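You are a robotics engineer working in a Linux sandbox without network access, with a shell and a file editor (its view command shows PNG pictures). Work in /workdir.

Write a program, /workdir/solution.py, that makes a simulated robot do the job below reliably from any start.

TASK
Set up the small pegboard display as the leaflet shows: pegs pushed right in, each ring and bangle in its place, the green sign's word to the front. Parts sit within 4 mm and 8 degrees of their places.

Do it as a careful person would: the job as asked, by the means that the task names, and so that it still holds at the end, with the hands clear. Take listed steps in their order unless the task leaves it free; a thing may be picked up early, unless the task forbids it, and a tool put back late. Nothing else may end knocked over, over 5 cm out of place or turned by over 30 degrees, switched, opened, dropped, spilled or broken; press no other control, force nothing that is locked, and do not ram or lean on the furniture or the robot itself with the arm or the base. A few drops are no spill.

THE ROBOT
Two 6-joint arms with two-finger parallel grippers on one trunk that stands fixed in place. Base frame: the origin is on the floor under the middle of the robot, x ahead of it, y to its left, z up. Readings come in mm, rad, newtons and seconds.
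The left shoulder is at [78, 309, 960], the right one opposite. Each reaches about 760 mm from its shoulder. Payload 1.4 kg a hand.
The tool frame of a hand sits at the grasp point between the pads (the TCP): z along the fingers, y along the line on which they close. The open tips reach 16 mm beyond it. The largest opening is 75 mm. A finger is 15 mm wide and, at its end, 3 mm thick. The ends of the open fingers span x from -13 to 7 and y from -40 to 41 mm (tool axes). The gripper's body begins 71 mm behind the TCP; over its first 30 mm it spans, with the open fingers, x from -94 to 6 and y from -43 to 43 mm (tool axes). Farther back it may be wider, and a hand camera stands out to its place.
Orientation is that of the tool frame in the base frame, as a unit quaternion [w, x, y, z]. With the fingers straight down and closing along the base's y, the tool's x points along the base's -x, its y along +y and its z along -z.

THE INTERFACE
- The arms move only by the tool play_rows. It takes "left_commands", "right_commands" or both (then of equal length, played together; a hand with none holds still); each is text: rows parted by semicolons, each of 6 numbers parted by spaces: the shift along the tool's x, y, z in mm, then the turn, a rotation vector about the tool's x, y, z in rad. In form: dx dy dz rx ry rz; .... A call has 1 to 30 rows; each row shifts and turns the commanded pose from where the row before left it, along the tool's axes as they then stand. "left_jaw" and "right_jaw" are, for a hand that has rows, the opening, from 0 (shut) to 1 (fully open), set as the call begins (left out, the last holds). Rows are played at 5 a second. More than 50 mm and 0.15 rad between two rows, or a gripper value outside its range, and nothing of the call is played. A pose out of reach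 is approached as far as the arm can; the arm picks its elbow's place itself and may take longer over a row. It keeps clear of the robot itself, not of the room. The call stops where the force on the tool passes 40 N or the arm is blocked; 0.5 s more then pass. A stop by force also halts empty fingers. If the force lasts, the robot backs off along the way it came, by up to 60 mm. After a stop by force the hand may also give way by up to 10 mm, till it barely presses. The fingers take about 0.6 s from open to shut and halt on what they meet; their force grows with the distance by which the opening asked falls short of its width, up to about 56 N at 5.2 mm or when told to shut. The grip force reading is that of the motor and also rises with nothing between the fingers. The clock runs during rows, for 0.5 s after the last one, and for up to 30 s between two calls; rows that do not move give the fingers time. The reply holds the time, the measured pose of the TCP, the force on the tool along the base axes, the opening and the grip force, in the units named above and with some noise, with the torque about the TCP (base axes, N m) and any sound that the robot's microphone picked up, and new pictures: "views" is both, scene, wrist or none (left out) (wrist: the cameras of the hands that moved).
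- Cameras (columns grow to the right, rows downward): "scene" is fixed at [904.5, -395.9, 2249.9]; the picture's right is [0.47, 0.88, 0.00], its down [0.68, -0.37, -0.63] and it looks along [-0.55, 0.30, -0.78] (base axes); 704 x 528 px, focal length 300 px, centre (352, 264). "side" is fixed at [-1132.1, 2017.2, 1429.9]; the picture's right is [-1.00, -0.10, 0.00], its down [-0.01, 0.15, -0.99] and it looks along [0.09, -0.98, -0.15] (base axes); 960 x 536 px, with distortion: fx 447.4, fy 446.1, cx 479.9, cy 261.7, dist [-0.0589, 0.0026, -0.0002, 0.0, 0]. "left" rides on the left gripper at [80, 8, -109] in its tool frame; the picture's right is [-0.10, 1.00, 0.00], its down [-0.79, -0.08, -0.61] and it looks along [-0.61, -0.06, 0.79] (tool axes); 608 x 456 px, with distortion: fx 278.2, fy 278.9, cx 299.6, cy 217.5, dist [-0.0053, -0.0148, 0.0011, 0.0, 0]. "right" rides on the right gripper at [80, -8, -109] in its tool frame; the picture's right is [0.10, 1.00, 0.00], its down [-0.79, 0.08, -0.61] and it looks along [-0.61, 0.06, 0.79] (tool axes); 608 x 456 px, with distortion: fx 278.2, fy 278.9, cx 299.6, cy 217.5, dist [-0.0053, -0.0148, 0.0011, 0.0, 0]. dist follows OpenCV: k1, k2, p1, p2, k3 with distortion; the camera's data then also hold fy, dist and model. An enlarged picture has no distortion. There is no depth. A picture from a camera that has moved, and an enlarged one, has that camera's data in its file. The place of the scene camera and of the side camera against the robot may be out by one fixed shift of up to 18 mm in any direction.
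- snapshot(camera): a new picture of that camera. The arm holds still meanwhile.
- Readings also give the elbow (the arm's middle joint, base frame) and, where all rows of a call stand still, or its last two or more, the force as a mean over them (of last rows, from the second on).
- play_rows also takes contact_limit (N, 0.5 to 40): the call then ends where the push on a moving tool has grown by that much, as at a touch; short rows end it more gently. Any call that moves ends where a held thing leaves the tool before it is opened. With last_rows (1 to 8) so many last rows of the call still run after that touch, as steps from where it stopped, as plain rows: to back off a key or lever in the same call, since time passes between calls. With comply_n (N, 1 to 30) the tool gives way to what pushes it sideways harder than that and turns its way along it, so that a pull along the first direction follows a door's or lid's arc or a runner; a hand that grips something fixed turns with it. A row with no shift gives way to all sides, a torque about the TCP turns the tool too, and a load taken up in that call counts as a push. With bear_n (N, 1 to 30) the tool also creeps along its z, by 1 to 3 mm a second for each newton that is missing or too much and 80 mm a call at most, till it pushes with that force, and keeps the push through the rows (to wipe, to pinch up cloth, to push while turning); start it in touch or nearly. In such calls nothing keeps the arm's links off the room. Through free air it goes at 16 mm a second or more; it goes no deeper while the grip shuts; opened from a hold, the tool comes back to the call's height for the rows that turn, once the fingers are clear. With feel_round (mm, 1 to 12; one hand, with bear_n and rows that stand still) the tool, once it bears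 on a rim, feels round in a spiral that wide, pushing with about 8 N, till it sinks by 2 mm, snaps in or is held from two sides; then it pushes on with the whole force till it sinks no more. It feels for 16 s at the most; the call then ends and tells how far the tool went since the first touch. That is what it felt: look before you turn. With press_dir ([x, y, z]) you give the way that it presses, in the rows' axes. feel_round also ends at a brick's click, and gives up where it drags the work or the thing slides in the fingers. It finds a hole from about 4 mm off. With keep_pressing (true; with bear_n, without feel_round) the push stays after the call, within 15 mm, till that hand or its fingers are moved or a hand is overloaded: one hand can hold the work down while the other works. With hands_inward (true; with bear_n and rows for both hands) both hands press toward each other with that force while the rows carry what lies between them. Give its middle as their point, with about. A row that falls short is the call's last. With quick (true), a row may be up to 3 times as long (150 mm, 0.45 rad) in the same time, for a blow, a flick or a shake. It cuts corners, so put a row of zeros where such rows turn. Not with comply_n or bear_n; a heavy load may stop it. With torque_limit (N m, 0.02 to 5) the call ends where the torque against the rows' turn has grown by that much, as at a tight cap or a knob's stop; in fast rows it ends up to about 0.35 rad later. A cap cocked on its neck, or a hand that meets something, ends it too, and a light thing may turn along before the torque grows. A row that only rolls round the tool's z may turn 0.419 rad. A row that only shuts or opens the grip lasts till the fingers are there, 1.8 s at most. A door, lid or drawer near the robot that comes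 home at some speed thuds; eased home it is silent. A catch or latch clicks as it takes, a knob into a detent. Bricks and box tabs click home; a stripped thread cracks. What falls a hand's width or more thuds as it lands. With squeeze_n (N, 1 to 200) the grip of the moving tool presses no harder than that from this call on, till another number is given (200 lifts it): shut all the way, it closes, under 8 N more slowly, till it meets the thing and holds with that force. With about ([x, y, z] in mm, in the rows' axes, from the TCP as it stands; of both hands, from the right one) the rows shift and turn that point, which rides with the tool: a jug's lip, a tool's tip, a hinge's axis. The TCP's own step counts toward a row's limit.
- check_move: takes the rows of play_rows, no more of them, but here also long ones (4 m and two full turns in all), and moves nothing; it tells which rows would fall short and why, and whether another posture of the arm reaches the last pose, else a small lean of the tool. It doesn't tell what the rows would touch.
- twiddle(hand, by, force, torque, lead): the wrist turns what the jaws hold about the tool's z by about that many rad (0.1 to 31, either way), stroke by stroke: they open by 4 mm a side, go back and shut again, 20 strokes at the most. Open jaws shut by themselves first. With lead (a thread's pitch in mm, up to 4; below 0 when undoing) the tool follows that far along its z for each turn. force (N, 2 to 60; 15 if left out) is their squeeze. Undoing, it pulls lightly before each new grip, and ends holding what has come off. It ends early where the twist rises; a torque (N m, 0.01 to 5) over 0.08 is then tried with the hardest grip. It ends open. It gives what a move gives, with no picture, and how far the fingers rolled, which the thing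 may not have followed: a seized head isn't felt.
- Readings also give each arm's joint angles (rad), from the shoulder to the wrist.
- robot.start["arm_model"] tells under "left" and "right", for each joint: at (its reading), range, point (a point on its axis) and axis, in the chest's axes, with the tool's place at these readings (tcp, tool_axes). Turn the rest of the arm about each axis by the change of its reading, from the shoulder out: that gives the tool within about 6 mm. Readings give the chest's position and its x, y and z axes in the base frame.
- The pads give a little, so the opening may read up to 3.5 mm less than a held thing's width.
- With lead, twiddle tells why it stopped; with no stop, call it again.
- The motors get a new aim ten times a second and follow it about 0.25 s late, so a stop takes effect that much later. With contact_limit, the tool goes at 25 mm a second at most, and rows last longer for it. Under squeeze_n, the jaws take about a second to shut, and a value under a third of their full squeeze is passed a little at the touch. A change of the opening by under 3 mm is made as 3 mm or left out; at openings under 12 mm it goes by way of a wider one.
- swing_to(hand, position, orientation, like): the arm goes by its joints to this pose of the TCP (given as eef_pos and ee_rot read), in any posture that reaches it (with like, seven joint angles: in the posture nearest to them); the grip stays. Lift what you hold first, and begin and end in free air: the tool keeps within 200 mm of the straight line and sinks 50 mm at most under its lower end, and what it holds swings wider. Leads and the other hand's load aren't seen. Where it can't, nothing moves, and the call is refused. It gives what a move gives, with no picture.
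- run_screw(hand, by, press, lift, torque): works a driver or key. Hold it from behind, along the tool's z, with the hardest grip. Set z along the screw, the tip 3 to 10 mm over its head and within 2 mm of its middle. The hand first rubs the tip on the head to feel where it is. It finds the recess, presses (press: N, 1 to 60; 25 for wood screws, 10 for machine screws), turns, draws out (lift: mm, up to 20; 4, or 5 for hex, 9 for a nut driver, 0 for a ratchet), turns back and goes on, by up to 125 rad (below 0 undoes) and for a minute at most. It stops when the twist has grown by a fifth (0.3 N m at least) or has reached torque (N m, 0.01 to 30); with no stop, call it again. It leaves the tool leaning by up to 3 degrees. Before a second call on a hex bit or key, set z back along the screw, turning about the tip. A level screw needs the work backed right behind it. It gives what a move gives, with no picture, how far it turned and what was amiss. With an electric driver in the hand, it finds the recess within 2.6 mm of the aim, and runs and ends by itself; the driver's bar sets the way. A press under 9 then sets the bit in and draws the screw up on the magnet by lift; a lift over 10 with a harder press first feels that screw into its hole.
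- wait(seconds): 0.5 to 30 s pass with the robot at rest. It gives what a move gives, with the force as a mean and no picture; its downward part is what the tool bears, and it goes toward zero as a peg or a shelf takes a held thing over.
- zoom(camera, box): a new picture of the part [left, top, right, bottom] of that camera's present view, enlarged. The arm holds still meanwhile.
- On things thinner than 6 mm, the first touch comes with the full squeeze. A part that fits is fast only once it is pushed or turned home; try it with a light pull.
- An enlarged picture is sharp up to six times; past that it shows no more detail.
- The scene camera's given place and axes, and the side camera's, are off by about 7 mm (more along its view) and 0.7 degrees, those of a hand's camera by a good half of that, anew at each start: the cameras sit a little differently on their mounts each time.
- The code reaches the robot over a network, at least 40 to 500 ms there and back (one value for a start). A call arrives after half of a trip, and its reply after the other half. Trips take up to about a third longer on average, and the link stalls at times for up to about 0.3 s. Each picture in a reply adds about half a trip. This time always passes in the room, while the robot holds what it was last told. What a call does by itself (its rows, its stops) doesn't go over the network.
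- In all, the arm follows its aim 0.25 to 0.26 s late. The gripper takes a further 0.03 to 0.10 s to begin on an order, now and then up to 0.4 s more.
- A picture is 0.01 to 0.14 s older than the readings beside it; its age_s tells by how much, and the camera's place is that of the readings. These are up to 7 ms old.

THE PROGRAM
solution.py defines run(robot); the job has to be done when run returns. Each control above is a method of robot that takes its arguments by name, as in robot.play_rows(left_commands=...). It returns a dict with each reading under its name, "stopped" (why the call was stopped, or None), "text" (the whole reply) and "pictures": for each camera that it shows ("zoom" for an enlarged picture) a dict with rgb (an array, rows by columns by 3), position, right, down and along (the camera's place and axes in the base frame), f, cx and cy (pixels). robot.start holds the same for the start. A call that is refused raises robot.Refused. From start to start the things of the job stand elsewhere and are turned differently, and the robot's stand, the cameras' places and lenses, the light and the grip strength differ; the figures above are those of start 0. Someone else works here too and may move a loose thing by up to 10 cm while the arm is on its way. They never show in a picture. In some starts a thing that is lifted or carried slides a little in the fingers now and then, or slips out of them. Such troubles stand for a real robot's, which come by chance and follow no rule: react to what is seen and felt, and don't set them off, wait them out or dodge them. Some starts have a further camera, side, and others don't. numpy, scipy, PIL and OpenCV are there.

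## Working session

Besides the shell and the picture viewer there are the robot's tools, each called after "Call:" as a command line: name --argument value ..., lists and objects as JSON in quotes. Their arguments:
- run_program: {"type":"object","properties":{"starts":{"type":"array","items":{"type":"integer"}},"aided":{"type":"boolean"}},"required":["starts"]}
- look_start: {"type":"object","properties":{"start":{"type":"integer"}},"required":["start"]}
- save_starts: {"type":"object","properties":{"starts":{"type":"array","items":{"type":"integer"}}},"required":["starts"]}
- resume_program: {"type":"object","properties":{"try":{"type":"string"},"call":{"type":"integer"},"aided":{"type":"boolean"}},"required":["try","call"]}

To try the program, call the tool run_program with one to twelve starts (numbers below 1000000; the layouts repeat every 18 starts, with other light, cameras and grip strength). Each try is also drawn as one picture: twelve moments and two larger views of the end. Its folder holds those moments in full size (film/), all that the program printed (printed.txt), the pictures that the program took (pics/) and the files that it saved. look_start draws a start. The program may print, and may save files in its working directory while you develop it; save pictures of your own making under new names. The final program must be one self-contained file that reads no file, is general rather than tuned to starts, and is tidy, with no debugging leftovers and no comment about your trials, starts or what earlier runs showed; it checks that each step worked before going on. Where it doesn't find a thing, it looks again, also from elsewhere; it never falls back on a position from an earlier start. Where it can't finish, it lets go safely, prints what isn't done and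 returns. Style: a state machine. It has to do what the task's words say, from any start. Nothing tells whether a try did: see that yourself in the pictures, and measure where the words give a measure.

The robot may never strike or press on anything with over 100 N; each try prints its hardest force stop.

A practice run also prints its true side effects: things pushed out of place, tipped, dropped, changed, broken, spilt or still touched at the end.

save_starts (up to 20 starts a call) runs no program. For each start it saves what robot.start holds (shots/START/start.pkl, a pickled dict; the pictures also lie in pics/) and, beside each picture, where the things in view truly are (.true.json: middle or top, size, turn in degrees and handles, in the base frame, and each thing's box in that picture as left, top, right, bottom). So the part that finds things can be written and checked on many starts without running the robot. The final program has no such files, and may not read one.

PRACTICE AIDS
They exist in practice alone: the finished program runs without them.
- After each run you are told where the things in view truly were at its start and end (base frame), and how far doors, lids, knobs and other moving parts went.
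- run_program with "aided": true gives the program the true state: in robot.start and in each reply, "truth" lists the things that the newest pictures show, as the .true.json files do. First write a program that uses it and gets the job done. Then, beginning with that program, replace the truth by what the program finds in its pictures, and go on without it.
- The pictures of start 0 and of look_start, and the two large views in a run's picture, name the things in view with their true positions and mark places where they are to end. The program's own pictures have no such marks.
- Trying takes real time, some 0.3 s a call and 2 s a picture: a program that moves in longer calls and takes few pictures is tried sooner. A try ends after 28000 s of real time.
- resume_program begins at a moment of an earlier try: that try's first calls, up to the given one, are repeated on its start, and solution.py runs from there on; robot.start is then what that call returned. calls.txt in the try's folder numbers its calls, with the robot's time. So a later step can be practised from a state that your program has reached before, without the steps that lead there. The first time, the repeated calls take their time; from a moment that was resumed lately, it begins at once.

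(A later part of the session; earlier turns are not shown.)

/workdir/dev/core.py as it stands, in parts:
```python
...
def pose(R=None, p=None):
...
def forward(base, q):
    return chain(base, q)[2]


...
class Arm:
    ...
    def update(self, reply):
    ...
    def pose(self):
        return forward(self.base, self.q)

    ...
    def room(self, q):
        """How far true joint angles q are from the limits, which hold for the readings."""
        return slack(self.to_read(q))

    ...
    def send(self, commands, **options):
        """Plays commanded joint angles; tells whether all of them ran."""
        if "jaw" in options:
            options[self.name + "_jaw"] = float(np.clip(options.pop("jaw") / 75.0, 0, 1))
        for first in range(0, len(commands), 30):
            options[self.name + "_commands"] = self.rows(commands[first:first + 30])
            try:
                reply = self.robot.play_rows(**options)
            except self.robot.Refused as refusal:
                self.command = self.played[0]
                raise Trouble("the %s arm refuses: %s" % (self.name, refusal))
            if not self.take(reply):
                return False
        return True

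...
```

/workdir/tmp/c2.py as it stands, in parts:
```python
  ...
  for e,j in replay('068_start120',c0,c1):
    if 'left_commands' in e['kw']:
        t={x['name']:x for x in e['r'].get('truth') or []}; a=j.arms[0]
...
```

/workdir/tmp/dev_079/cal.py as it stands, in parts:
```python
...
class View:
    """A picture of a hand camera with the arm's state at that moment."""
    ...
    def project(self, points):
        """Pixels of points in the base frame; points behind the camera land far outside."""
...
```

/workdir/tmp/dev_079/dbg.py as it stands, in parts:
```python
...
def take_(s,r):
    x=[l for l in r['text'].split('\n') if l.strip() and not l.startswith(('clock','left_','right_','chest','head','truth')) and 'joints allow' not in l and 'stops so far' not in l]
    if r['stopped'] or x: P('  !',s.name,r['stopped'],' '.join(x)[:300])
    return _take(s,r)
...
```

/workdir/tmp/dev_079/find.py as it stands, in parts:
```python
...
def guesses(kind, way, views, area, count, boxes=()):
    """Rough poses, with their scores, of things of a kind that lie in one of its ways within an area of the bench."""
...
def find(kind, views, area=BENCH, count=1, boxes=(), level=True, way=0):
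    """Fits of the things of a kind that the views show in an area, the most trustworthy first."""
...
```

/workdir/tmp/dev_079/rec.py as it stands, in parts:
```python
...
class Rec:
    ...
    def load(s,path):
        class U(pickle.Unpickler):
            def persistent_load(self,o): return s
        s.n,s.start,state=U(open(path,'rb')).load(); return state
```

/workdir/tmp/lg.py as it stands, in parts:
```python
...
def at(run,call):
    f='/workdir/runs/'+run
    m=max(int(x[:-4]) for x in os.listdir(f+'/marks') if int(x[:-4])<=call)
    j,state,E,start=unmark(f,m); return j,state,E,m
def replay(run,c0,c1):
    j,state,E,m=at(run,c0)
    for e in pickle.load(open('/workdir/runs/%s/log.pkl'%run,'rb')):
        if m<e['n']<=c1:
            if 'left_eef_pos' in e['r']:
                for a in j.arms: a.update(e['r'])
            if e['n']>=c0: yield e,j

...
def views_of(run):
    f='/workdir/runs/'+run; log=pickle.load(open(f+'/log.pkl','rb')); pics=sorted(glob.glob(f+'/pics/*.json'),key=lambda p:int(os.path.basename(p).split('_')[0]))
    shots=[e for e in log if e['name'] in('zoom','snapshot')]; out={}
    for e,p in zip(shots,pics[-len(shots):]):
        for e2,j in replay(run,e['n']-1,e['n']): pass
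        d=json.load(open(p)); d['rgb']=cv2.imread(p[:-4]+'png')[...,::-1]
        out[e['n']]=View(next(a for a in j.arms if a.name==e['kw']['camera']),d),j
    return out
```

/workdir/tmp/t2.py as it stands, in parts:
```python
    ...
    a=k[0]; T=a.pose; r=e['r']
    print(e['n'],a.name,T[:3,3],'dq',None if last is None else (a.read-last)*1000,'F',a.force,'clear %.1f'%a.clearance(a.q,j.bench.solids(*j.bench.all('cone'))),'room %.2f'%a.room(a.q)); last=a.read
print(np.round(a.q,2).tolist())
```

```bash
cd /workdir/tmp && cat > t172.py <<'EOF'
from lg import *
np.set_printoptions(precision=2,suppress=True,linewidth=220)
run=sys.argv[1]; c0,c1=int(sys.argv[2]),int(sys.argv[3])
for e,j in replay(run,c0,c1):
    kw=e['kw']; side='left' if 'left_commands' in kw or kw.get('hand')=='left' else 'right' if 'right_commands' in kw or kw.get('hand')=='right' else None
    if side is None: print(e['n'],e['name']); continue
    a=next(x for x in j.arms if x.name==side); r=e['r']
    rows=kw.get(side+'_commands','').count(';')+1
    x=[l for l in r['text'].split('\n') if l.strip() and not l.startswith(('clock','left_','right_','chest','head','truth')) and 'stops so far' not in l]
    print(e['n'],e['name'][:5],side[0],rows,a.pose[:3,3].round(1),a.read,'F',np.array(r[side+'_force']),'room %.2f'%a.room(a.q),' '.join(x)[:150])
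EOF
export OMP_NUM_THREADS=1 OPENBLAS_NUM_THREADS=1; python t172.py 080_start172 315 345; echo; python t172.py 080_start172 394 404;  python t172.py 080_start172 574 582
```

```text
316 play_ r 11 [401.7 -68.9 822.6] [ 0.57  0.51  1.83  0.44  1.49 -0.23] F [ 7.3  3.6 -1.3] room 1.09 right joints allow a turn about the tool's z of: [2.269, -1.745]
317 play_ r 3 [401.2 -69.8 822.4] [ 0.57  0.51  1.84  0.44  1.5  -0.23] F [ 0.7  0.5 -1.1] room 1.09 right joints allow a turn about the tool's z of: [2.269, -1.745]
318 zoom
319 play_ r 8 [398.8 -66.5 783.1] [ 0.58  0.59  1.9   0.3   1.5  -0.23] F [-0.4 -0.3  5.7] room 1.16 right joints allow a turn about the tool's z of: [2.269, -1.745]
320 play_ r 3 [398.8 -66.6 783.7] [ 0.58  0.59  1.9   0.3   1.5  -0.23] F [1.3 0.5 0.5] room 1.16 right joints allow a turn about the tool's z of: [2.269, -1.745]
321 zoom
322 play_ r 2 [398.6 -67.9 782.9] [ 0.58  0.59  1.89  0.3   1.5  -0.23] F [-2.3 -1.8  4.2] room 1.16 right joints allow a turn about the tool's z of: [2.269, -1.745]
323 play_ r 2 [398.6 -67.8 782.8] [ 0.58  0.6   1.89  0.31  1.5  -0.23] F [-3.3 -2.5  4.5] room 1.17 right joints allow a turn about the tool's z of: [2.269, -1.745]
324 play_ r 2 [398.9 -67.7 782.7] [ 0.58  0.6   1.88  0.31  1.5  -0.23] F [-2.9 -1.3  5.6] room 1.17 right joints allow a turn about the tool's z of: [2.269, -1.745]
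325 play_ r 2 [399.3 -67.6 782.4] [ 0.58  0.6   1.88  0.31  1.5  -0.23] F [-2.3 -1.9  6. ] room 1.17 right joints allow a turn about the tool's z of: [2.269, -1.745]
326 play_ r 4 [399.7 -67.  783.2] [ 0.58  0.6   1.88  0.31  1.5  -0.23] F [-2.5 -1.3  2.7] room 1.17 right joints allow a turn about the tool's z of: [2.269, -1.745]
327 zoom
328 play_ r 2 [399.8 -67.1 782.8] [ 0.58  0.6   1.88  0.31  1.5  -0.23] F [0.4 0.7 5.1] room 1.17 right joints allow a turn about the tool's z of: [2.269, -1.745]
329 play_ r 2 [399.4 -67.1 782.5] [ 0.58  0.6   1.88  0.31  1.5  -0.22] F [-2.5 -1.5  7.1] room 1.17 right joints allow a turn about the tool's z of: [2.269, -1.92]
330 play_ r 2 [399.8 -66.7 782.4] [ 0.58  0.6   1.89  0.31  1.5  -0.23] F [-0.4 -1.9 10. ] room 1.17 right joints allow a turn about the tool's z of: [2.269, -1.745]
331 play_ r 2 [400.1 -66.8 782.2] [ 0.58  0.6   1.89  0.3   1.5  -0.23] F [-2.4 -2.1  9.3] room 1.17 right joints allow a turn about the tool's z of: [2.269, -1.745]
332 play_ r 4 [400.8 -66.3 782.9] [ 0.58  0.6   1.88  0.3   1.5  -0.23] F [-1.8 -1.5  4. ] room 1.17 right joints allow a turn about the tool's z of: [2.269, -1.745]
333 zoom
334 play_ r 2 [400.6 -66.5 782.6] [ 0.58  0.6   1.89  0.3   1.5  -0.23] F [-1.  -0.8  6.2] room 1.17 right joints allow a turn about the tool's z of: [2.269, -1.745]
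335 play_ r 2 [400.8 -66.4 782.2] [ 0.58  0.6   1.89  0.3   1.5  -0.23] F [-3.9 -1.7 10.2] room 1.17 right joints allow a turn about the tool's z of: [2.269, -1.745]
336 play_ r 2 [401.  -66.5 782.3] [ 0.58  0.6   1.89  0.29  1.5  -0.23] F [1.8 0.9 9.6] room 1.16 right joints allow a turn about the tool's z of: [2.269, -1.745]
337 play_ r 2 [400.9 -67.  782.4] [ 0.58  0.6   1.89  0.29  1.5  -0.23] F [ 0.9 -0.4  7.6] room 1.16 right joints allow a turn about the tool's z of: [2.269, -1.745]
338 play_ r 8 [401.6 -66.2 780.9] [ 0.58  0.6   1.89  0.28  1.5  -0.23] F [-3.7 -3.  13.7] room 1.16 right joints allow a turn about the tool's z of: [2.269, -1.745]
339 play_ r 8 [402.8 -65.3 780.4] [ 0.58  0.61  1.89  0.29  1.5  -0.23] F [-6.1 -3.3 14.2] room 1.17 right joints allow a turn about the tool's z of: [2.269, -1.745]
340 play_ r 7 [403.3 -64.9 779.9] [ 0.58  0.61  1.88  0.29  1.5  -0.23] F [-5.5 -4.3 16.5] room 1.17 right joints allow a turn about the tool's z of: [2.269, -1.745]
341 play_ r 7 [403.4 -65.  779.5] [ 0.58  0.62  1.87  0.3   1.5  -0.23] F [-4.4 -3.6 18. ] room 1.18 right joints allow a turn about the tool's z of: [2.269, -1.745]
342 play_ r 3 [403.2 -64.9 778.8] [ 0.58  0.62  1.86  0.32  1.5  -0.23] F [-4.7 -4.  21.7] room 1.19 right joints allow a turn about the tool's z of: [2.269, -1.745]
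343 play_ r 3 [404.1 -66.1 777.9] [ 0.57  0.63  1.84  0.34  1.5  -0.23] F [-5.6 -4.3 22. ] room 1.20 right joints allow a turn about the tool's z of: [2.269, -1.745]
344 play_ r 3 [400.3 -66.5 769.9] [ 0.57  0.66  1.84  0.34  1.49 -0.23] F [0.4 0.3 0.4] room 1.19 right joints allow a turn about the tool's z of: [2.269, -1.745]
345 play_ r 2 [399.1 -68.1 768.5] [ 0.57  0.66  1.83  0.35  1.49 -0.24] F [-1.8 -1.   0.4] room 1.19 right joints allow a turn about the tool's z of: [2.269, -1.745]

394 play_ l 3 [573.5 505.  879.2] [0.41 0.76 1.24 0.73 1.98 1.78] F [2.4 0.4 0.8] room 0.28 left joints allow a turn about the tool's z of: [0.175, -3.84]
395 snapshot
396 play_ r 4 [ 219.1 -425.7 1065.7] [-0.74 -0.57  1.95  1.2   1.45 -0.15] F [0.6 1.3 0.8] room 0.34 right joints allow a turn about the tool's z of: [2.443, -2.094]
397 play_ l 21 [ 221.6  413.  1081.9] [ 0.57 -0.63  1.93  1.17  1.56 -0.02] F [1.2 0.9 2. ] room 0.37 left joints allow a turn about the tool's z of: [2.269, -2.269]
398 play_ r 24 [ 709.2 -204.5  842.4] [0.16 1.19 0.69 0.48 1.71 0.06] F [-9.5 -2.4 -0.1] room 0.24 right joints allow a turn about the tool's z of: [1.92, -2.094]
399 play_ r 9 [ 707.4 -170.3  855.8] [0.23 1.2  0.64 0.51 1.75 0.09] F [3.8 0.7 0. ] room 0.19 right joints allow a turn about the tool's z of: [1.92, -2.094]
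400 play_ r 9 [ 710.4 -236.1  829.4] [0.1  1.2  0.72 0.46 1.65 0.02] F [-3.7 -0.1  1.3] room 0.27 right joints allow a turn about the tool's z of: [2.094, -2.094]
401 play_ r 8 [ 709.4 -223.9  832.1] [0.13 1.2  0.7  0.47 1.66 0.03] F [-0.9 -0.2 -0.8] room 0.25 right joints allow a turn about the tool's z of: [1.92, -2.094]
402 play_ r 9 [ 655.2 -180.7  843.7] [0.22 0.86 1.39 0.01 1.69 0.02] F [ 7.1  1.7 -1.9] room 0.94 right joints allow a turn about the tool's z of: [2.094, -2.094]
403 play_ r 3 [ 652.5 -176.8  841.7] [0.23 0.86 1.4  0.01 1.72 0.03] F [ 5.1  1.4 -0.9] room 0.95 right joints allow a turn about the tool's z of: [1.92, -2.094]
404 snapshot
575 play_ l 3 [599.9  73.6 815.6] [-0.43  0.89  1.34  0.15  1.46 -0.13] F [ 1.6  0.2 -1. ] room 0.89 left joints allow a turn about the tool's z of: [2.094, -1.92]
576 play_ l 15 [ 517.2  269.5 1024. ] [-0.05  0.07  1.85  0.25  1.69  0.08] F [ 6.  -0.7  1.4] room 1.20 left joints allow a turn about the tool's z of: [1.92, -2.094]
577 play_ r 25 [447.1 205.2 957.4] [ 0.88  1.1   0.39  0.87  1.45 -0.23] F [3.  3.6 0.9] room -0.06 right joints allow a turn about the tool's z of: [0.873, -1.745]
578 play_ l 3 [ 516.8  269.7 1023.6] [-0.05  0.07  1.85  0.25  1.69  0.08] F [2.4 0.5 0.7] room 1.20 left joints allow a turn about the tool's z of: [1.92, -1.92]
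579 play_ r 30 [ 247.8 -410.3 1070.7] [-0.58 -0.53  1.93  1.15  1.49 -0.08] F [ 0.  -0.9 -0.8] room 0.38 right joints allow a turn about the tool's z of: [2.443, -2.094]
580 play_ r 3 [ 215.4 -419.6 1061.2] [-0.71 -0.61  1.98  1.19  1.49 -0.09] F [2.3 0.4 2.5] room 0.35 right joints allow a turn about the tool's z of: [2.443, -2.269]
581 play_ l 2 [ 514.6  271.5 1020.3] [-0.04  0.07  1.86  0.25  1.71  0.09] F [ 1.9 -1.1  3. ] room 1.20 left joints allow a turn about the tool's z of: [1.92, -2.094]
582 play_ r 25 [448.1 197.3 957.4] [ 0.86  1.04  0.51  0.81  1.41 -0.23] F [-0.4 -1.3  0.2] room 0.06 right joints allow a turn about the tool's z of: [2.269, -1.745]
```

```bash
cd /workdir/tmp && cat > t172b.py <<'EOF'
from lg import *
np.set_printoptions(precision=3,suppress=True,linewidth=220)
run='080_start172'
for m in sorted(int(x[:-4]) for x in os.listdir('/workdir/runs/%s/marks'%run)):
    if m<290: continue
    j,state,E,_=at(run,m); a=j.arms[1]
    print(m,state.name,'bias',a.bias,'lag',a.lag,'sync',a.synchronous,'cmd-read',(a.command-forward(a.stand,a.read))[:3,3].round(1))
j,state,E,_=at(run,76)
for t in j.bench.all('peg'): print(t.pose[:3,3],t.pose[:3,2])
EOF
export OMP_NUM_THREADS=1 OPENBLAS_NUM_THREADS=1; python t172b.py; cat ../dev/find.py
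```

```text
296 CHOOSE bias [-0.003 -0.002 -0.01   0.002 -0.002 -0.001] lag [-0.    -0.    -0.    -0.    -0.002 -0.002] sync True cmd-read [ 3.9 -0.1  3.8]
313 CARRY bias [-0.004 -0.001 -0.017  0.003  0.001 -0.002] lag [-0.001 -0.015 -0.008  0.009  0.001  0.   ] sync True cmd-read [ 7.9 -1.1 14.5]
315 PLACE bias [-0.004 -0.001 -0.017  0.003  0.001 -0.002] lag [-0.     0.    -0.001  0.002  0.    -0.   ] sync True cmd-read [ 5.4 -1.2  5.6]
352 RECOVER bias [-0.003  0.089  0.023 -0.008  0.008 -0.003] lag [ 0.     0.     0.012 -0.     0.002 -0.006] sync True cmd-read [-25.3 -20.2 -39.1]
355 CARRY bias [-0.003  0.087  0.022 -0.009  0.01  -0.003] lag [ 0.008 -0.013 -0.011  0.011  0.012  0.005] sync True cmd-read [-13.  -10.7 -29.7]
357 PLACE bias [-0.003  0.087  0.022 -0.009  0.01  -0.003] lag [ 0.002 -0.001  0.    -0.001  0.    -0.   ] sync True cmd-read [-15.7 -13.2 -36.3]
379 CHOOSE bias [-0.001  0.082  0.033 -0.02   0.006  0.002] lag [-0.001  0.    -0.001  0.005 -0.002 -0.   ] sync True cmd-read [-15.1 -13.3 -34.7]
384 RECOVER bias [ 0.075  0.051  0.014 -0.008  0.087  0.034] lag [ 0.074 -0.043 -0.015  0.023  0.075  0.039] sync True cmd-read [ 0.9  6.6 -3.8]
385 SEARCH bias [ 0.075  0.051  0.014 -0.008  0.087  0.034] lag [ 0.074 -0.043 -0.015  0.023  0.075  0.039] sync True cmd-read [ 0.9  6.6 -3.7]
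395 CHOOSE bias [ 0.129  0.041  0.014 -0.008  0.139  0.034] lag [ 0.055 -0.021 -0.033  0.031  0.059  0.063] sync True cmd-read [3.6 6.5 0.9]
398 RECOVER bias [ 0.063  0.048  0.044 -0.024  0.089 -0.004] lag [-0.063  0.019  0.024 -0.027 -0.043 -0.033] sync True cmd-read [-15.3 -11.7 -60. ]
400 RECOVER bias [ 0.027  0.048  0.059 -0.029  0.066 -0.024] lag [-0.039  0.019  0.022 -0.016 -0.03  -0.025] sync True cmd-read [-21.7 -17.9 -65.4]
433 PREPARE bias [-0.008  0.053  0.061 -0.018  0.033 -0.053] lag [ 0.     0.002 -0.005  0.007  0.005 -0.002] sync True cmd-read [-17.6 -14.5 -56.6]
435 RECOVER bias [ 0.073  0.04   0.023 -0.003  0.097  0.007] lag [ 0.078 -0.026 -0.032  0.026  0.072  0.066] sync True cmd-read [ 0.2  5.1 -1.6]
462 PREPARE bias [ 0.121  0.04   0.005 -0.003  0.138  0.045] lag [ 0.049 -0.028 -0.016  0.028  0.048  0.043] sync True cmd-read [ 1.1  6.3 -0. ]
465 RECOVER bias [ 0.062  0.057  0.035 -0.015  0.081  0.022] lag [-0.056  0.029  0.023 -0.023 -0.064 -0.028] sync True cmd-read [-12.8  -8.6 -64.2]
467 RECOVER bias [ 0.03   0.064  0.053 -0.019  0.048  0.007] lag [-0.035  0.019  0.024 -0.015 -0.041 -0.02 ] sync True cmd-read [-17.4 -16.4 -68.2]
496 PREPARE bias [-0.001  0.076  0.07  -0.039  0.019 -0.005] lag [-0.003 -0.01   0.016 -0.007  0.022  0.005] sync True cmd-read [-19.2 -12.8 -53.2]
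529 PREPARE bias [-0.001  0.068  0.018  0.008  0.045 -0.027] lag [-0.005  0.     0.001  0.002  0.013 -0.001] sync True cmd-read [-19.3 -11.9 -28.4]
548 CARRY bias [0.09  0.048 0.    0.006 0.11  0.032] lag [ 0.089 -0.032 -0.019  0.009  0.073  0.065] sync True cmd-read [5.4 6.3 1.7]
550 PLACE bias [0.09  0.048 0.    0.006 0.11  0.032] lag [ 0.089 -0.032 -0.018  0.009  0.073  0.065] sync True cmd-read [5.4 6.4 1.6]
574 CHOOSE bias [ 0.139  0.042 -0.007  0.006  0.152  0.062] lag [ 0.049 -0.017 -0.009 -0.004  0.049  0.034] sync True cmd-read [8.  3.3 1.5]
577 RECOVER bias [ 0.07   0.03   0.077 -0.03   0.07   0.037] lag [-0.066  0.001  0.079 -0.047 -0.09  -0.031] sync True cmd-read [-10.1  -3.3 -66.9]
582 RECOVER bias [ 0.062  0.049  0.059 -0.02   0.057  0.034] lag [-0.057  0.032  0.018 -0.022 -0.069 -0.031] sync True cmd-read [ -8.7  -2.2 -72.4]
[652.486 470.875 758.506] [0.974 0.228 0.002]
[517.808  82.499 758.8  ] [ 0.81  -0.586 -0.001]
[495.664  51.91  758.748] [ 0.808 -0.589 -0.   ]
[474.161  22.562 759.244] [ 0.808 -0.59   0.004]
[452.916  -6.508 759.274] [ 0.809 -0.587  0.005]
[431.917 -35.334 758.848] [ 0.81  -0.586  0.002]
from see import *
#BEGIN


# ---------------------------------------------------------------- finding the parts

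FLAT = np.eye(4)
# Shape, colour, and the ways it may lie, the usual one first: turn about y, height, period of the turn about z.
KINDS = {"foot": (FOOT, "foot", [(0, 17.0, 360)]),
         "board": (BOARD, "board", [(0, 125.0, 180)]),
         "shelf": (SHELF, "shelf", [(0, 8.5, 180), (180, 8.5, 180), (90, 25.0, 360)]),
         "sign": (SIGN, "green", [(0, 22.3, 180), (90, 15.8, 360), (180, 22.3, 180)]),
         "peg": (PEG, "peg", [(90, 19.0, 360), (92, 7.8, 360)]),
         "cone": (CONE, "cone", [(0, 24.0, 0), (105, 9.9, 360), (96, 12.4, 360)]),
         "ring": (RING, "gold", [(0, 4.5, 0), (90, 11.4, 180)])}
KINDS.update({colour: (BANGLE, colour, [(0, 8.0, 0)]) for colour in ("orange", "teal", "pink", "purple")})
COUNTS = {"peg": 6, "cone": 2, "ring": 2}
BENCH = (160, 860, -480, 520)
CELL = 2.0


def votes(picture, grid, views, boxes=(), steep=2):
    """Mean, over the views that see them, of a picture's values at the points of a grid."""
    total, weights = 0.0, 0.0
    for view in views:
        weight = (view.sample(view.open, grid) > 250) * np.abs(unit(grid - view.eye)[..., 2]) ** steep
        if len(boxes):
            weight[weight > 0] *= ~hidden(view.eye, grid[weight > 0], boxes)
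        if weight.any():
            total, weights = total + weight * view.sample(picture(view), grid), weights + weight
    return (total / (weights + 0.012 * len(views)) + 0 * grid[..., 0]).astype(np.float32)


def coloured(colour):
    return lambda view: likeness(tint(view.blurred(0.5)) - view.arm.grey, colour).astype(np.float32)


def holed(view):
    """Dark spots on the board's colour."""
    image = view.blurred(1.0)
    closed = cv2.morphologyEx(image, cv2.MORPH_CLOSE, np.ones((17, 17), np.uint8))
    around = cv2.erode(likeness(tint(closed) - view.arm.grey, "board"), np.ones((9, 9), np.uint8))
    return (np.clip((tint(closed) - tint(image))[..., 0] / 0.3, 0, 1) * around).astype(np.float32)


def stencil(shape, T):
    """Weights that score a shape's outline from above: positive on it, negative round it."""
    n = int((np.linalg.norm(shape.half) + 10) / CELL)
    grid = ground(-n * CELL, n * CELL + 1, -n * CELL, n * CELL + 1, CELL, 0)
    body = np.any([shape.inside(apply(inv(T), grid + z * UP)) for z in (-0.7 * shape.half.min(), 0, 3)], 0)
    away = cv2.distanceTransform(np.uint8(~body), cv2.DIST_L2, 3) * CELL
    rim = (away > 2.5) & (away < 9)
    return (body / body.sum() - rim / rim.sum()).astype(np.float32)


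def peaks(scores, poses, grid, count, half):
    """The best poses by a stack of score maps, one map for each orientation."""
    best, which, found = scores.max(0), scores.argmax(0), []
    for _ in range(count):
        at = np.unravel_index(best.argmax(), best.shape)
        found.append((float(best[at]), moved(poses[which[at]], grid[at] * [1, 1, 0])))
        best[Box(found[-1][1], half).distance(grid + found[-1][1][2, 3] * UP) < 12] = -1
    return found


def guesses(kind, way, views, area, count, boxes=()):
    """Rough poses, with their scores, of things of a kind that lie in one of its ways within an area of the bench."""
    shape, colour, ways = KINDS[kind]
    (tilt, height, period), grid = ways[way], ground(*area, CELL, 0)
    poses = [shift(z=TABLE + height) @ turn("z", yaw) @ turn("y", tilt) for yaw in np.arange(-period / 2, period / 2 + 1e-6, 4)]
    if kind == "board":
        maps = [votes(holed, grid + (TABLE + height + z) * UP, views, boxes, 0) for z in {hole[2] for hole in HOLES.values()}]
        vote = sum(cv2.GaussianBlur(cv2.dilate(m, np.ones((3, 3))), (0, 0), 2) for m in maps) / len(maps)
        steps = [[(T[:3, :3] @ HOLES[0, column])[:2] / CELL for column in range(5)] for T in poses]
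        scores = [sum(np.roll(vote, step.round().astype(int), (0, 1)) for step in row) / 5 for row in steps]
    else:
        level = 1.3 * height if way else height + {"foot": 12, "sign": 16, "cone": -18}.get(kind, 1)
        vote = votes(coloured(colour), grid + (TABLE + level) * UP, views, boxes)
        scores = [cv2.filter2D(vote, -1, stencil(shape, pose(T[:3, :3])), borderType=cv2.BORDER_CONSTANT) for T in poses]
    taken = np.any([box.distance(grid + (TABLE + 12) * UP) < 6 + shape.half.min() for box in boxes], 0)
    return peaks(np.array(scores) - taken, poses, grid, count, shape.half)


def resting_play(kind, T, reach, level=True):
    """How freely a thing on the bench may shift and turn in a fit, and the frame for that."""
    lift, lean = (1.0, 0.5) if level else (8.0, 2.0)
    if kind == "board":
        return [reach, reach, max(lift, 2), lean, 5.0, 5.0], T
    return [reach, reach, lift, lean, lean, 5.0], pose(p=T[:3, 3])


def refine(kind, T, views, boxes=(), reach=6.0, level=True):
    """Fits a thing that lies on the bench, from a rough pose."""
    play, frame = resting_play(kind, T, reach, level)
    return fit(*KINDS[kind][:2], T, views, play, reach, boxes, frame)


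def find(kind, views, area=BENCH, count=1, boxes=(), level=True, way=0):
    """Fits of the things of a kind that the views show in an area, the most trustworthy first."""
    shape, fits = KINDS[kind][0], []
    for score, T in guesses(kind, way, views, area, count + 6, boxes):
        if score < 0.2 or len(fits) > count + 1 - sum(f.support > 0.8 for f in fits) // count:
            break
        starts = [T]
        if KINDS[kind][2][way][2] == 360:
            starts.append(moved(turn("z", 180) @ pose(T[:3, :3]), T[:3, 3]))
        if kind in ("sign", "shelf"):
            starts += [S @ shift(y=y) for S in starts for y in (-10, 10)]
        if kind == "board":
            T = T @ shift(x=9 * np.sign(sum(T[:3, 0] @ (T[:3, 3] - v.eye) for v in views)))
            starts = [T @ shift(y=y) @ turn("y", lean) for y in (-45, 0, 45) for lean in (-3, 3)]
        best = max((refine(kind, S, views, boxes, 6.0 if level else 10.0, level) for S in starts), key=lambda f: f.support)
        best.score = score
        if not level or abs(best.pose[2, 3] - T[2, 3]) < 6:
            fits.append(best)
    fits.sort(key=lambda f: -f.support - f.score)
    return [f for n, f in enumerate(fits)
            if all(np.linalg.norm(f.pose[:3, 3] - g.pose[:3, 3]) > shape.half.min() + 8 for g in fits[:n])]


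def reframe(M, views):
    """Moves the whole calibrated frame."""
    for arm in {v.arm for v in views}:
        arm.base = M @ arm.base
    for view in views:
        view.place()


def lettering(T, side, views, boxes):
    """Contrast of the print on one face of the sign; an unseen face gets a value between blank and printed."""
    y, z = np.meshgrid(np.arange(-58.0, 59), np.arange(-9.0, 13))
    face = apply(T, np.stack([0 * y + side * SIGN.half[0], y, z], -1))
    total, weights = 0.027 * 0.005, 0.005
    for view in views:
        back = view.eye - face.mean((0, 1))
        detail = side * (back @ T[:3, 0]) / (back @ back) * view.f[0]
        seen = (view.sample(view.open, face) > 250) & ~hidden(view.eye, face.reshape(-1, 3), boxes).reshape(y.shape)
        if detail > 0.1 and seen.mean() > 0.6:
            light = tint(view.sample(view.rgb, face))[..., 0]
            marks = cv2.GaussianBlur(light - cv2.blur(light, (15, 1)), (0, 0), 1.3)
            total, weights = total + detail ** 2 * marks[seen].std(), weights + detail ** 2
    return total / weights


def level_by(things):
    """The move of the frame that puts fitted things (kind, pose) at their heights over a level bench."""
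    points = np.array([T[:3, 3] for _, T in things])
    middle = points.mean(0)
    rows = np.c_[np.ones(len(points)), points[:, 1] - middle[1], middle[0] - points[:, 0]]
    short = TABLE + np.array([KINDS[kind][2][0][1] for kind, _ in things]) - points[:, 2]
    rise, *tilt = least_squares(lambda x: rows @ x - short, np.zeros(3), loss="cauchy", f_scale=0.7).x
    return pose(rot(np.r_[tilt, 0]), middle + rise * UP) @ pose(p=-middle)


def inventory(views):
    """Levels the calibrated frame and finds the kit: a list of (kind, pose)."""
    feet = find("foot", views, level=False)
    if not feet:
        return []
    F = feet[0].pose
    reframe(shift(*F[:2, 3], TABLE + 17) @ turn("z", yaw_of(F)) @ inv(F), views)
    things, boxes = [], []
    for kind in KINDS:
        for found in find(kind, views, BENCH, COUNTS.get(kind, 1), boxes)[:COUNTS.get(kind, 1)]:
            if found.support > 0.45:
                things.append((kind, found.pose))
                boxes += [Box(found.pose, KINDS[kind][0].half)] * (kind in ("foot", "board"))

    def refined(level):
        return [(kind, refine(kind, T, views, boxes * (kind not in ("foot", "board")), 3.0, level).pose) for kind, T in things]

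    M = level_by([thing for thing in refined(False) if thing[0] != "board"])
    reframe(M, views)
    things, boxes = [(kind, M @ T) for kind, T in things], [Box(M @ box.pose, box.half) for box in boxes]
    return [(kind, faced(T, views, boxes) if kind == "sign" else T) for kind, T in refined(True)]


def faced(T, views, boxes):
    """The pose of the sign, turned so that its word is on the front face."""
    return T @ turn("z", 180) if lettering(T, 1, views, boxes) > lettering(T, -1, views, boxes) else T


def matted(view):
    tints = tint(view.blurred(1.0)) - view.arm.grey
    return np.float32((np.hypot(tints[..., 1], tints[..., 2]) < 0.075) & (tints[..., 0] < 0.22))
```

```bash
cd /workdir/tmp && cat > t172c.py <<'EOF'
from lg import *
np.set_printoptions(precision=3,suppress=True,linewidth=220)
run='080_start172'
j,state,E,m=at(run,315); a=j.arms[1]; C=a.command
for e in pickle.load(open('/workdir/runs/%s/log.pkl'%run,'rb')):
    if m<e['n']<=356 and 'right_commands' in e['kw']:
        for row in e['kw']['right_commands'].split(';'):
            v=np.array(row.split(),float); C=C@pose(rot(v[3:]),v[:3])
        a.update(e['r']); T=forward(a.stand,a.read)
        if e['n']>335: print(e['n'],(C-T)[:3,3].round(1),'%.1f'%np.linalg.norm((C-T)[:3,3]),'%.3f'%np.linalg.norm(log(C[:3,:3]@T[:3,:3].T)),e['r']['right_force'])
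        if e['n'] in(343,344): print(e['r']['text'][-400:])
B=[];D=[]
for run in sorted(os.listdir('/workdir/runs')):
    if run[:3] in('079','080') and run!='080_start172':
        ms=sorted(int(x[:-4]) for x in os.listdir('/workdir/runs/%s/marks'%run)); b=[];d=[]
        for m in ms[::3]:
            j=at(run,m)[0]
            for a in j.arms: b.append(a.bias); d.append(np.linalg.norm((a.command-forward(a.stand,a.read))[:3,3]))
        print(run,np.min(b,0),np.max(b,0),'%.0f'%max(d))
EOF
export OMP_NUM_THREADS=1 OPENBLAS_NUM_THREADS=1; python t172c.py
```

```text
336 [-14.5 -13.6 -21.1] 29.0 0.077 [1.8, 0.9, 9.6]
337 [-14.3 -12.1 -20.6] 27.9 0.082 [0.9, -0.4, 7.6]
338 [-13.1 -12.3 -32.4] 37.0 0.076 [-3.7, -3.0, 13.7]
339 [-11.5 -10.5 -31.5] 35.2 0.067 [-6.1, -3.3, 14.2]
340 [-13.8 -12.5 -36. ] 40.6 0.083 [-5.5, -4.3, 16.5]
341 [-18.5 -15.8 -41.3] 47.9 0.106 [-4.4, -3.6, 18.0]
342 [-22.7 -18.2 -46.4] 54.8 0.120 [-4.7, -4.0, 21.7]
343 [-23.7 -17.4 -46.4] 54.9 0.118 [-5.6, -4.3, 22.0]
t_force: [-5.6, -4.3, 22.0]
right_wrist_torque: [0.24, -0.03, 0.02]
right_finger_gap: 21.1
right_gripper_force: 51.1
right_joint angles: [0.574, 0.632, 0.0, 1.843, 0.335, 1.503, -0.232]
right_elbow: [208.1, -203.9, 1173.1]
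right joints allow a turn about the tool's z of: [2.269, -1.745]
chest position: [-0.4, 0.0, 960.0]
chest axes: [[1.0, 0.0, 0.0004], [0.0, 1.0, 0.0001], [-0.0004, -0.0001, 1.0]]
344 [-23.5 -17.2 -42.6] 51.6 0.117 [0.4, 0.3, 0.4]
.906, 0.067]
right_force: [0.4, 0.3, 0.4]
right_wrist_torque: [-0.04, -0.03, 0.01]
right_finger_gap: 20.9
right_gripper_force: 50.6
right_joint angles: [0.572, 0.656, 0.0, 1.836, 0.342, 1.485, -0.23]
right_elbow: [212.0, -202.0, 1169.1]
right joints allow a turn about the tool's z of: [2.269, -1.745]
chest position: [-0.1, 0.0, 960.0]
chest axes: [[1.0, 0.0, 0.0], [0.0, 1.0, 0.0], [0.0, 0.0, 1.0]]
345 [-22.8 -19.1 -44.4] 53.5 0.122 [-1.8, -1.0, 0.4]
346 [-21.  -17.1 -44.6] 52.1 0.113 [-3.5, -1.7, 0.5]
347 [-25.2 -21.  -45.4] 56.0 0.126 [-4.9, -4.0, 2.0]
348 [-20.5 -16.8 -39.8] 47.9 0.095 [1.4, 1.0, -0.4]
349 [-22.1 -19.3 -40.6] 50.1 0.105 [2.6, 1.2, 0.9]
350 [-24.2 -19.5 -39.5] 50.3 0.113 [1.6, 2.9, 0.8]
351 [-22.6 -19.9 -40.2] 50.2 0.104 [0.3, 0.3, 0.4]
352 [-25.3 -20.2 -39.1] 50.7 0.115 [0.3, 1.0, -0.3]
353 [-20.8 -16.8 -37.1] 45.7 0.101 [-2.9, -0.8, -0.6]
354 [-19.8 -14.8 -34.4] 42.4 0.090 [3.3, 1.6, -1.1]
355 [-13.  -10.7 -29.7] 34.1 0.088 [0.4, 0.3, -3.1]
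356 [-15.7 -13.2 -36.3] 41.7 0.098 [0.3, 0.7, -1.2]
079_start151 [-0.012 -0.018 -0.018 -0.017 -0.007 -0.009] [0.008 0.011 0.021 0.033 0.012 0.01 ] 39
079_start152 [-0.005 -0.011 -0.019 -0.003 -0.007 -0.007] [0.014 0.011 0.005 0.012 0.008 0.013] 30
079_start153 [-0.011 -0.018 -0.014 -0.014 -0.009 -0.013] [0.004 0.005 0.014 0.019 0.007 0.005] 43
079_start154 [-0.003 -0.009 -0.034 -0.005 -0.003 -0.002] [ 0.006  0.007 -0.001  0.02   0.004  0.009] 11
079_start155 [-0.017 -0.016 -0.014 -0.01  -0.011 -0.016] [0.006 0.011 0.011 0.018 0.008 0.005] 36
079_start156 [-0.016 -0.014 -0.012 -0.021 -0.015 -0.007] [0.008 0.01  0.023 0.005 0.01  0.011] 20
079_start157 [-0.007 -0.024 -0.016 -0.017 -0.008 -0.011] [0.012 0.007 0.022 0.017 0.011 0.015] 39
079_start161 [-0.025 -0.016 -0.021 -0.018 -0.017 -0.02 ] [0.004 0.012 0.018 0.025 0.007 0.016] 48
080_start158 [-0.01  -0.015 -0.013 -0.021 -0.009 -0.013] [0.005 0.016 0.016 0.01  0.005 0.003] 34
080_start159 [-0.006 -0.008 -0.008 -0.011 -0.007 -0.008] [0.004 0.006 0.014 0.025 0.007 0.008] 40
080_start160 [-0.01  -0.027 -0.016 -0.017 -0.01  -0.013] [0.005 0.009 0.019 0.017 0.01  0.005] 41
080_start170 [-0.005 -0.013 -0.015 -0.007 -0.007 -0.005] [0.009 0.006 0.017 0.014 0.008 0.015] 30
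080_start174 [-0.011 -0.017 -0.013 -0.014 -0.007 -0.008] [0.011 0.005 0.017 0.021 0.008 0.012] 23
080_start179 [-0.012 -0.012 -0.026 -0.015 -0.003 -0.005] [0.015 0.017 0.006 0.02  0.011 0.014] 52
080_start190 [-0.015 -0.031 -0.022 -0.027 -0.012 -0.015] [0.006 0.009 0.056 0.026 0.009 0.011] 54
```

```bash
cd /workdir/tmp && cat > t172d.py <<'EOF'
from lg import *
np.set_printoptions(precision=1,suppress=True,linewidth=220)
run='080_start172'
f='/workdir/runs/'+run
j,state,E,m=at(run,76)
log_=pickle.load(open(f+'/log.pkl','rb')); pics=sorted(glob.glob(f+'/pics/*.json'),key=lambda p:int(os.path.basename(p).split('_')[0]))
shots=[e for e in log_ if e['name'] in('zoom','snapshot')]; pics=pics[-len(shots):]; views=[]; k=0
for e in log_:
    if e['n']>76: break
    if 'left_eef_pos' in e['r']:
        for a in j.arms: a.update(e['r'])
    if e['name']=='snapshot':
        p=pics[k]; k+=1; d=json.load(open(p)); d['rgb']=cv2.imread(p[:-4]+'png')[...,::-1].copy()
        views.append(View(next(a for a in j.arms if a.name==e['kw']['camera']),d))
boxes=[Box(t.pose,t.shape.half) for t in (j.bench.foot,j.bench.board)]
for s,T in guesses('peg',0,views,BENCH,12,boxes): print('%.2f'%s,T[:3,3],T[:3,2])
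for r in find('peg',views,BENCH,6,boxes): print('%.2f %.2f %d'%(r.score,r.support,r.seen),r.pose[:3,3],r.pose[:3,2])
ims=[]
for v in views:
    for P in ([652,471,758],[410,-64,758]):
        u=v.project(np.array([P],float))[0]
        if np.all(u>40) and np.all(u<v.size-40) and len(ims)<24:
            c=cv2.resize(v.rgb[int(u[1])-40:int(u[1])+40,int(u[0])-40:int(u[0])+40,::-1],None,fx=2,fy=2); cv2.putText(c,str(P[0]),(2,12),0,.4,(0,255,255)); ims.append(c)
ims+= [ims[0]*0]*(-len(ims)%8)
cv2.imwrite('map.png',np.vstack([np.hstack(ims[i:i+8]) for i in range(0,len(ims),8)]))
EOF
export OMP_NUM_THREADS=1 OPENBLAS_NUM_THREADS=1; python t172d.py
```

```text
0.65 [432. -36. 759.] [ 0.8 -0.6  0. ]
0.57 [452.  -6. 759.] [ 0.8 -0.6  0. ]
0.50 [516.  82. 759.] [ 0.8 -0.6  0. ]
0.41 [494.  52. 759.] [ 0.8 -0.6  0. ]
0.40 [648. 470. 759.] [1.  0.3 0. ]
0.36 [472.  22. 759.] [ 0.8 -0.6  0. ]
0.27 [410. -66. 759.] [ 0.8 -0.6  0. ]
0.23 [ 322. -338.  759.] [ 0. -1.  0.]
0.21 [ 324. -390.  759.] [ 0. -1.  0.]
0.21 [472. 238. 759.] [-0.3 -1.   0. ]
0.20 [598. 460. 759.] [-1.  -0.1  0. ]
0.20 [462. 152. 759.] [-1.   0.1  0. ]
0.65 0.85 4134 [432.  -35.3 759. ] [ 0.8 -0.6  0. ]
0.57 0.88 4230 [453.   -6.4 759.3] [ 0.8 -0.6  0. ]
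0.50 0.79 3495 [517.9  82.6 758.9] [ 0.8 -0.6 -0. ]
0.41 0.78 3596 [495.7  52.1 758.9] [ 0.8 -0.6 -0. ]
0.36 0.71 3980 [474.3  22.8 759.2] [ 0.8 -0.6  0. ]
0.40 0.56 349 [644.  471.3 759. ] [-1.  -0.3 -0. ]
0.27 0.64 3916 [410.7 -64.5 759.1] [ 0.8 -0.6  0. ]
0.23 0.40 1455 [ 325.9 -335.4  757.2] [0. 1. 0.]
```

```bash
cd /workdir/tmp && cat > lead.py <<'EOF'
from lg import *
np.set_printoptions(precision=1,suppress=True,linewidth=220)
for run in sorted(os.listdir('/workdir/runs')):
    if run[:3] in sys.argv[1:] and os.path.exists('/workdir/runs/%s/log.pkl'%run):
        j,state,E,m=at(run,76); C={a.name:a.command for a in j.arms}; out=[]; hot={}
        for e in pickle.load(open('/workdir/runs/%s/log.pkl'%run,'rb')):
            if e['n']<=m or 'left_eef_pos' not in e['r']: continue
            for a in j.arms:
                a.update(e['r']); T=forward(a.stand,a.read); k=a.name
                if k+'_commands' in e['kw']:
                    for row in e['kw'][k+'_commands'].split(';'):
                        v=np.array(row.split(),float); C[k]=C[k]@pose(rot(v[3:]),v[:3])
                    if e['r']['stopped'] or 'reach' in e['r']['text']: C[k]=T
                    d=np.linalg.norm((C[k]-T)[:3,3]); r=np.linalg.norm(log(C[k][:3,:3]@T[:3,:3].T))
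                    if d>48 or hot.get(k): out.append('%d%s:%.0f/%.2f/%.0fN'%(e['n'],k[0],d,r,np.linalg.norm(e['r'][k+'_force'])))
                    hot[k]=d>48
                elif e['name']=='swing_to' and e['kw']['hand']==k:
                    w,x,y,z=e['kw']['orientation']; C[k]=pose(Rotation.from_quat([x,y,z,w]).as_matrix(),e['kw']['position'])
        if out: print(run,' '.join(out[:26]))
EOF
export OMP_NUM_THREADS=1 OPENBLAS_NUM_THREADS=1; python lead.py 070 071 077 079 080 2>&1 | cut -c1-560
```

```text
070_start121 163l:51/0.17/7N 164l:49/0.14/8N 165l:49/0.14/8N 166l:50/0.15/6N 167l:55/0.17/6N 168l:43/0.15/6N 179l:87/0.30/11N 182l:14/0.05/0N
070_start122 125l:53/0.17/7N 126l:53/0.16/7N 127l:55/0.17/7N 128l:53/0.16/6N 129l:47/0.16/5N 140l:82/0.27/12N 143l:7/0.02/1N
070_start123 111l:49/0.15/7N 112l:40/0.12/8N 123l:56/0.18/8N 124l:54/0.16/10N 125l:53/0.16/7N 126l:46/0.14/6N 127l:50/0.15/5N 128l:41/0.15/5N 139l:100/0.35/12N 142l:17/0.07/9N
070_start124 179l:51/0.17/11N 180l:50/0.16/10N 181l:51/0.17/6N 182l:51/0.17/5N 183l:46/0.15/6N 195l:83/0.28/12N 198l:10/0.04/2N
070_start125 188l:63/0.16/7N 189l:60/0.16/7N 190l:55/0.16/5N 193l:36/0.12/8N 200l:60/0.18/7N 201l:58/0.17/8N 202l:59/0.17/7N 203l:60/0.17/9N 204l:52/0.16/8N 205l:17/0.04/8N 215l:91/0.30/11N 218l:9/0.03/0N
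070_start126 227l:63/0.16/7N 228l:54/0.15/6N 229l:54/0.15/8N 232l:44/0.14/11N 243l:52/0.15/8N 244l:53/0.15/7N 247l:53/0.17/10N 248l:46/0.15/6N 261l:92/0.32/11N 264l:14/0.05/4N
070_start127 135l:71/0.25/11N 138l:10/0.04/5N
070_start128 151l:55/0.17/4N 152l:54/0.15/8N 153l:54/0.15/6N 154l:55/0.15/6N 155l:54/0.15/9N 156l:42/0.14/5N 167l:85/0.29/9N 170l:10/0.04/1N
071_start129 147l:56/0.16/9N 148l:55/0.15/8N 149l:49/0.15/6N 152l:29/0.10/4N 159l:51/0.17/8N 160l:49/0.15/5N 161l:53/0.16/5N 162l:57/0.18/6N 163l:56/0.18/6N 164l:44/0.15/7N 175l:77/0.27/10N 178l:8/0.03/4N
071_start130 111l:52/0.13/11N 112l:1/0.00/2N 154l:60/0.19/8N 155l:52/0.15/5N 156l:58/0.17/7N 157l:58/0.17/11N 158l:45/0.16/5N 169l:103/0.33/12N 172l:12/0.04/4N
071_start131 112l:48/0.15/7N 113l:48/0.15/11N 128l:52/0.17/8N 129l:51/0.16/8N 130l:51/0.17/5N 131l:52/0.16/7N 132l:47/0.17/7N 143l:81/0.27/11N 146l:7/0.03/1N
071_start132 134l:73/0.25/13N 137l:9/0.03/2N 181l:68/0.24/12N 184l:9/0.03/1N
071_start133 158l:56/0.18/7N 159l:53/0.16/11N 160l:52/0.17/8N 161l:47/0.15/4N 173l:96/0.31/10N 176l:12/0.04/6N
071_start134 231l:77/0.25/11N 234l:8/0.02/8N
077_start143 193l:63/0.16/7N 194l:58/0.15/8N 195l:50/0.15/6N 198l:35/0.12/5N 214l:58/0.18/8N 215l:59/0.17/7N 216l:62/0.18/8N 217l:61/0.18/7N 218l:60/0.18/10N 219l:44/0.15/3N 220l:50/0.16/8N 221l:49/0.15/8N 222l:50/0.16/5N 223l:49/0.15/5N 224l:49/0.15/5N 225l:39/0.14/3N
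077_start144 218l:48/0.16/11N 219l:45/0.14/8N 232l:82/0.29/7N 235l:12/0.04/4N
077_start145 136l:82/0.28/12N 139l:12/0.04/1N
077_start146 127l:53/0.17/8N 128l:51/0.15/6N 129l:52/0.15/8N 130l:54/0.16/7N 131l:42/0.15/6N 142l:86/0.29/9N 145l:13/0.04/2N
077_start147 153l:58/0.15/7N 154l:57/0.15/10N 155l:52/0.15/7N 159l:31/0.11/14N 166l:52/0.17/13N 167l:52/0.16/10N 168l:51/0.16/8N 169l:45/0.14/5N 181l:86/0.28/13N 184l:10/0.04/1N
077_start148 127l:59/0.18/11N 128l:57/0.17/8N 129l:57/0.17/6N 130l:57/0.17/8N 131l:57/0.17/7N 132l:52/0.17/8N 133l:13/0.03/7N 143l:99/0.33/10N 146l:14/0.05/3N
077_start149 128l:58/0.19/13N 129l:57/0.16/6N 130l:59/0.17/7N 131l:61/0.18/6N 132l:60/0.18/10N 133l:51/0.17/5N 134l:51/0.16/6N 135l:53/0.17/5N 136l:49/0.15/4N 137l:50/0.15/6N 138l:44/0.15/5N
077_start150 143l:75/0.25/14N 146l:9/0.03/4N
079_start151 158l:53/0.17/10N 159l:51/0.16/4N 160l:53/0.16/8N 161l:47/0.16/6N 172l:85/0.28/11N 175l:9/0.03/2N
079_start152 202l:50/0.16/6N 203l:51/0.16/8N 204l:45/0.14/6N 218l:74/0.25/14N 221l:6/0.02/4N
079_start153 169l:53/0.17/8N 170l:50/0.15/7N 171l:51/0.16/8N 172l:46/0.16/6N 183l:87/0.28/12N 186l:9/0.03/11N
079_start155 138l:72/0.25/12N 141l:9/0.03/3N
079_start156 290l:50/0.16/8N 291l:50/0.16/7N 292l:54/0.17/7N 293l:55/0.17/6N 294l:56/0.18/7N 295l:42/0.15/6N 306l:88/0.30/9N 309l:28/0.10/4N
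079_start157 165l:48/0.16/11N 166l:47/0.15/5N 183l:81/0.28/9N 186l:12/0.04/1N
079_start161 182l:60/0.16/7N 183l:60/0.17/13N 184l:48/0.15/5N 187l:31/0.12/4N 199l:55/0.18/12N 200l:52/0.16/8N 201l:56/0.17/6N 202l:59/0.18/10N 203l:59/0.18/6N 204l:49/0.17/6N 205l:12/0.04/6N 215l:96/0.30/12N 218l:10/0.04/3N
080_start158 136l:52/0.17/10N 137l:50/0.15/7N 138l:51/0.15/7N 139l:54/0.17/6N 140l:45/0.16/3N 151l:83/0.27/10N 154l:23/0.07/3N
080_start159 120l:54/0.17/12N 121l:52/0.16/9N 122l:55/0.16/7N 123l:56/0.16/6N 124l:52/0.15/7N 125l:52/0.16/8N 126l:42/0.14/7N 138l:89/0.31/12N 141l:16/0.06/9N
080_start160 174l:73/0.25/10N 177l:9/0.04/1N
080_start170 201l:49/0.17/7N 202l:47/0.15/7N 206l:49/0.15/6N 207l:45/0.16/5N 218l:76/0.26/12N 221l:5/0.02/5N
080_start172 342r:55/0.12/23N 343r:55/0.12/23N 344r:52/0.12/1N 345r:53/0.12/2N 346r:52/0.11/4N 347r:56/0.13/7N 348r:48/0.09/2N 349r:50/0.11/3N 350r:50/0.11/3N 351r:50/0.10/1N 352r:51/0.12/1N 353r:46/0.10/3N 361r:55/0.13/2N 362r:46/0.11/1N 364r:54/0.13/5N 365r:52/0.13/2N 366r:46/0.11/0N 368r:56/0.12/2N 369r:53/0.13/2N 370r:52/0.11/3N 371r:52/0.11/5N 372r:52/0.11/3N 373r:53/0.13/4N 374r:47/0.11/5N 398r:63/0.11/10N 399r:58/0.10/4N
080_start174 309l:50/0.14/8N 310l:46/0.14/8N 326l:51/0.17/9N 327l:49/0.15/7N 328l:51/0.16/9N 329l:44/0.15/7N 340l:86/0.31/8N 343l:14/0.05/3N
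080_start179 183l:62/0.16/8N 184l:63/0.16/8N 185l:52/0.15/5N 188l:28/0.11/3N 201l:56/0.18/7N 202l:57/0.16/6N 203l:54/0.16/8N 204l:48/0.15/7N 205l:58/0.17/6N 206l:48/0.17/11N 207l:13/0.04/9N 217l:92/0.30/13N 220l:10/0.04/7N
080_start190 552l:57/0.16/8N 553l:54/0.15/8N 554l:51/0.16/7N 557l:28/0.10/5N 602r:70/0.25/12N 605r:10/0.03/1N
```

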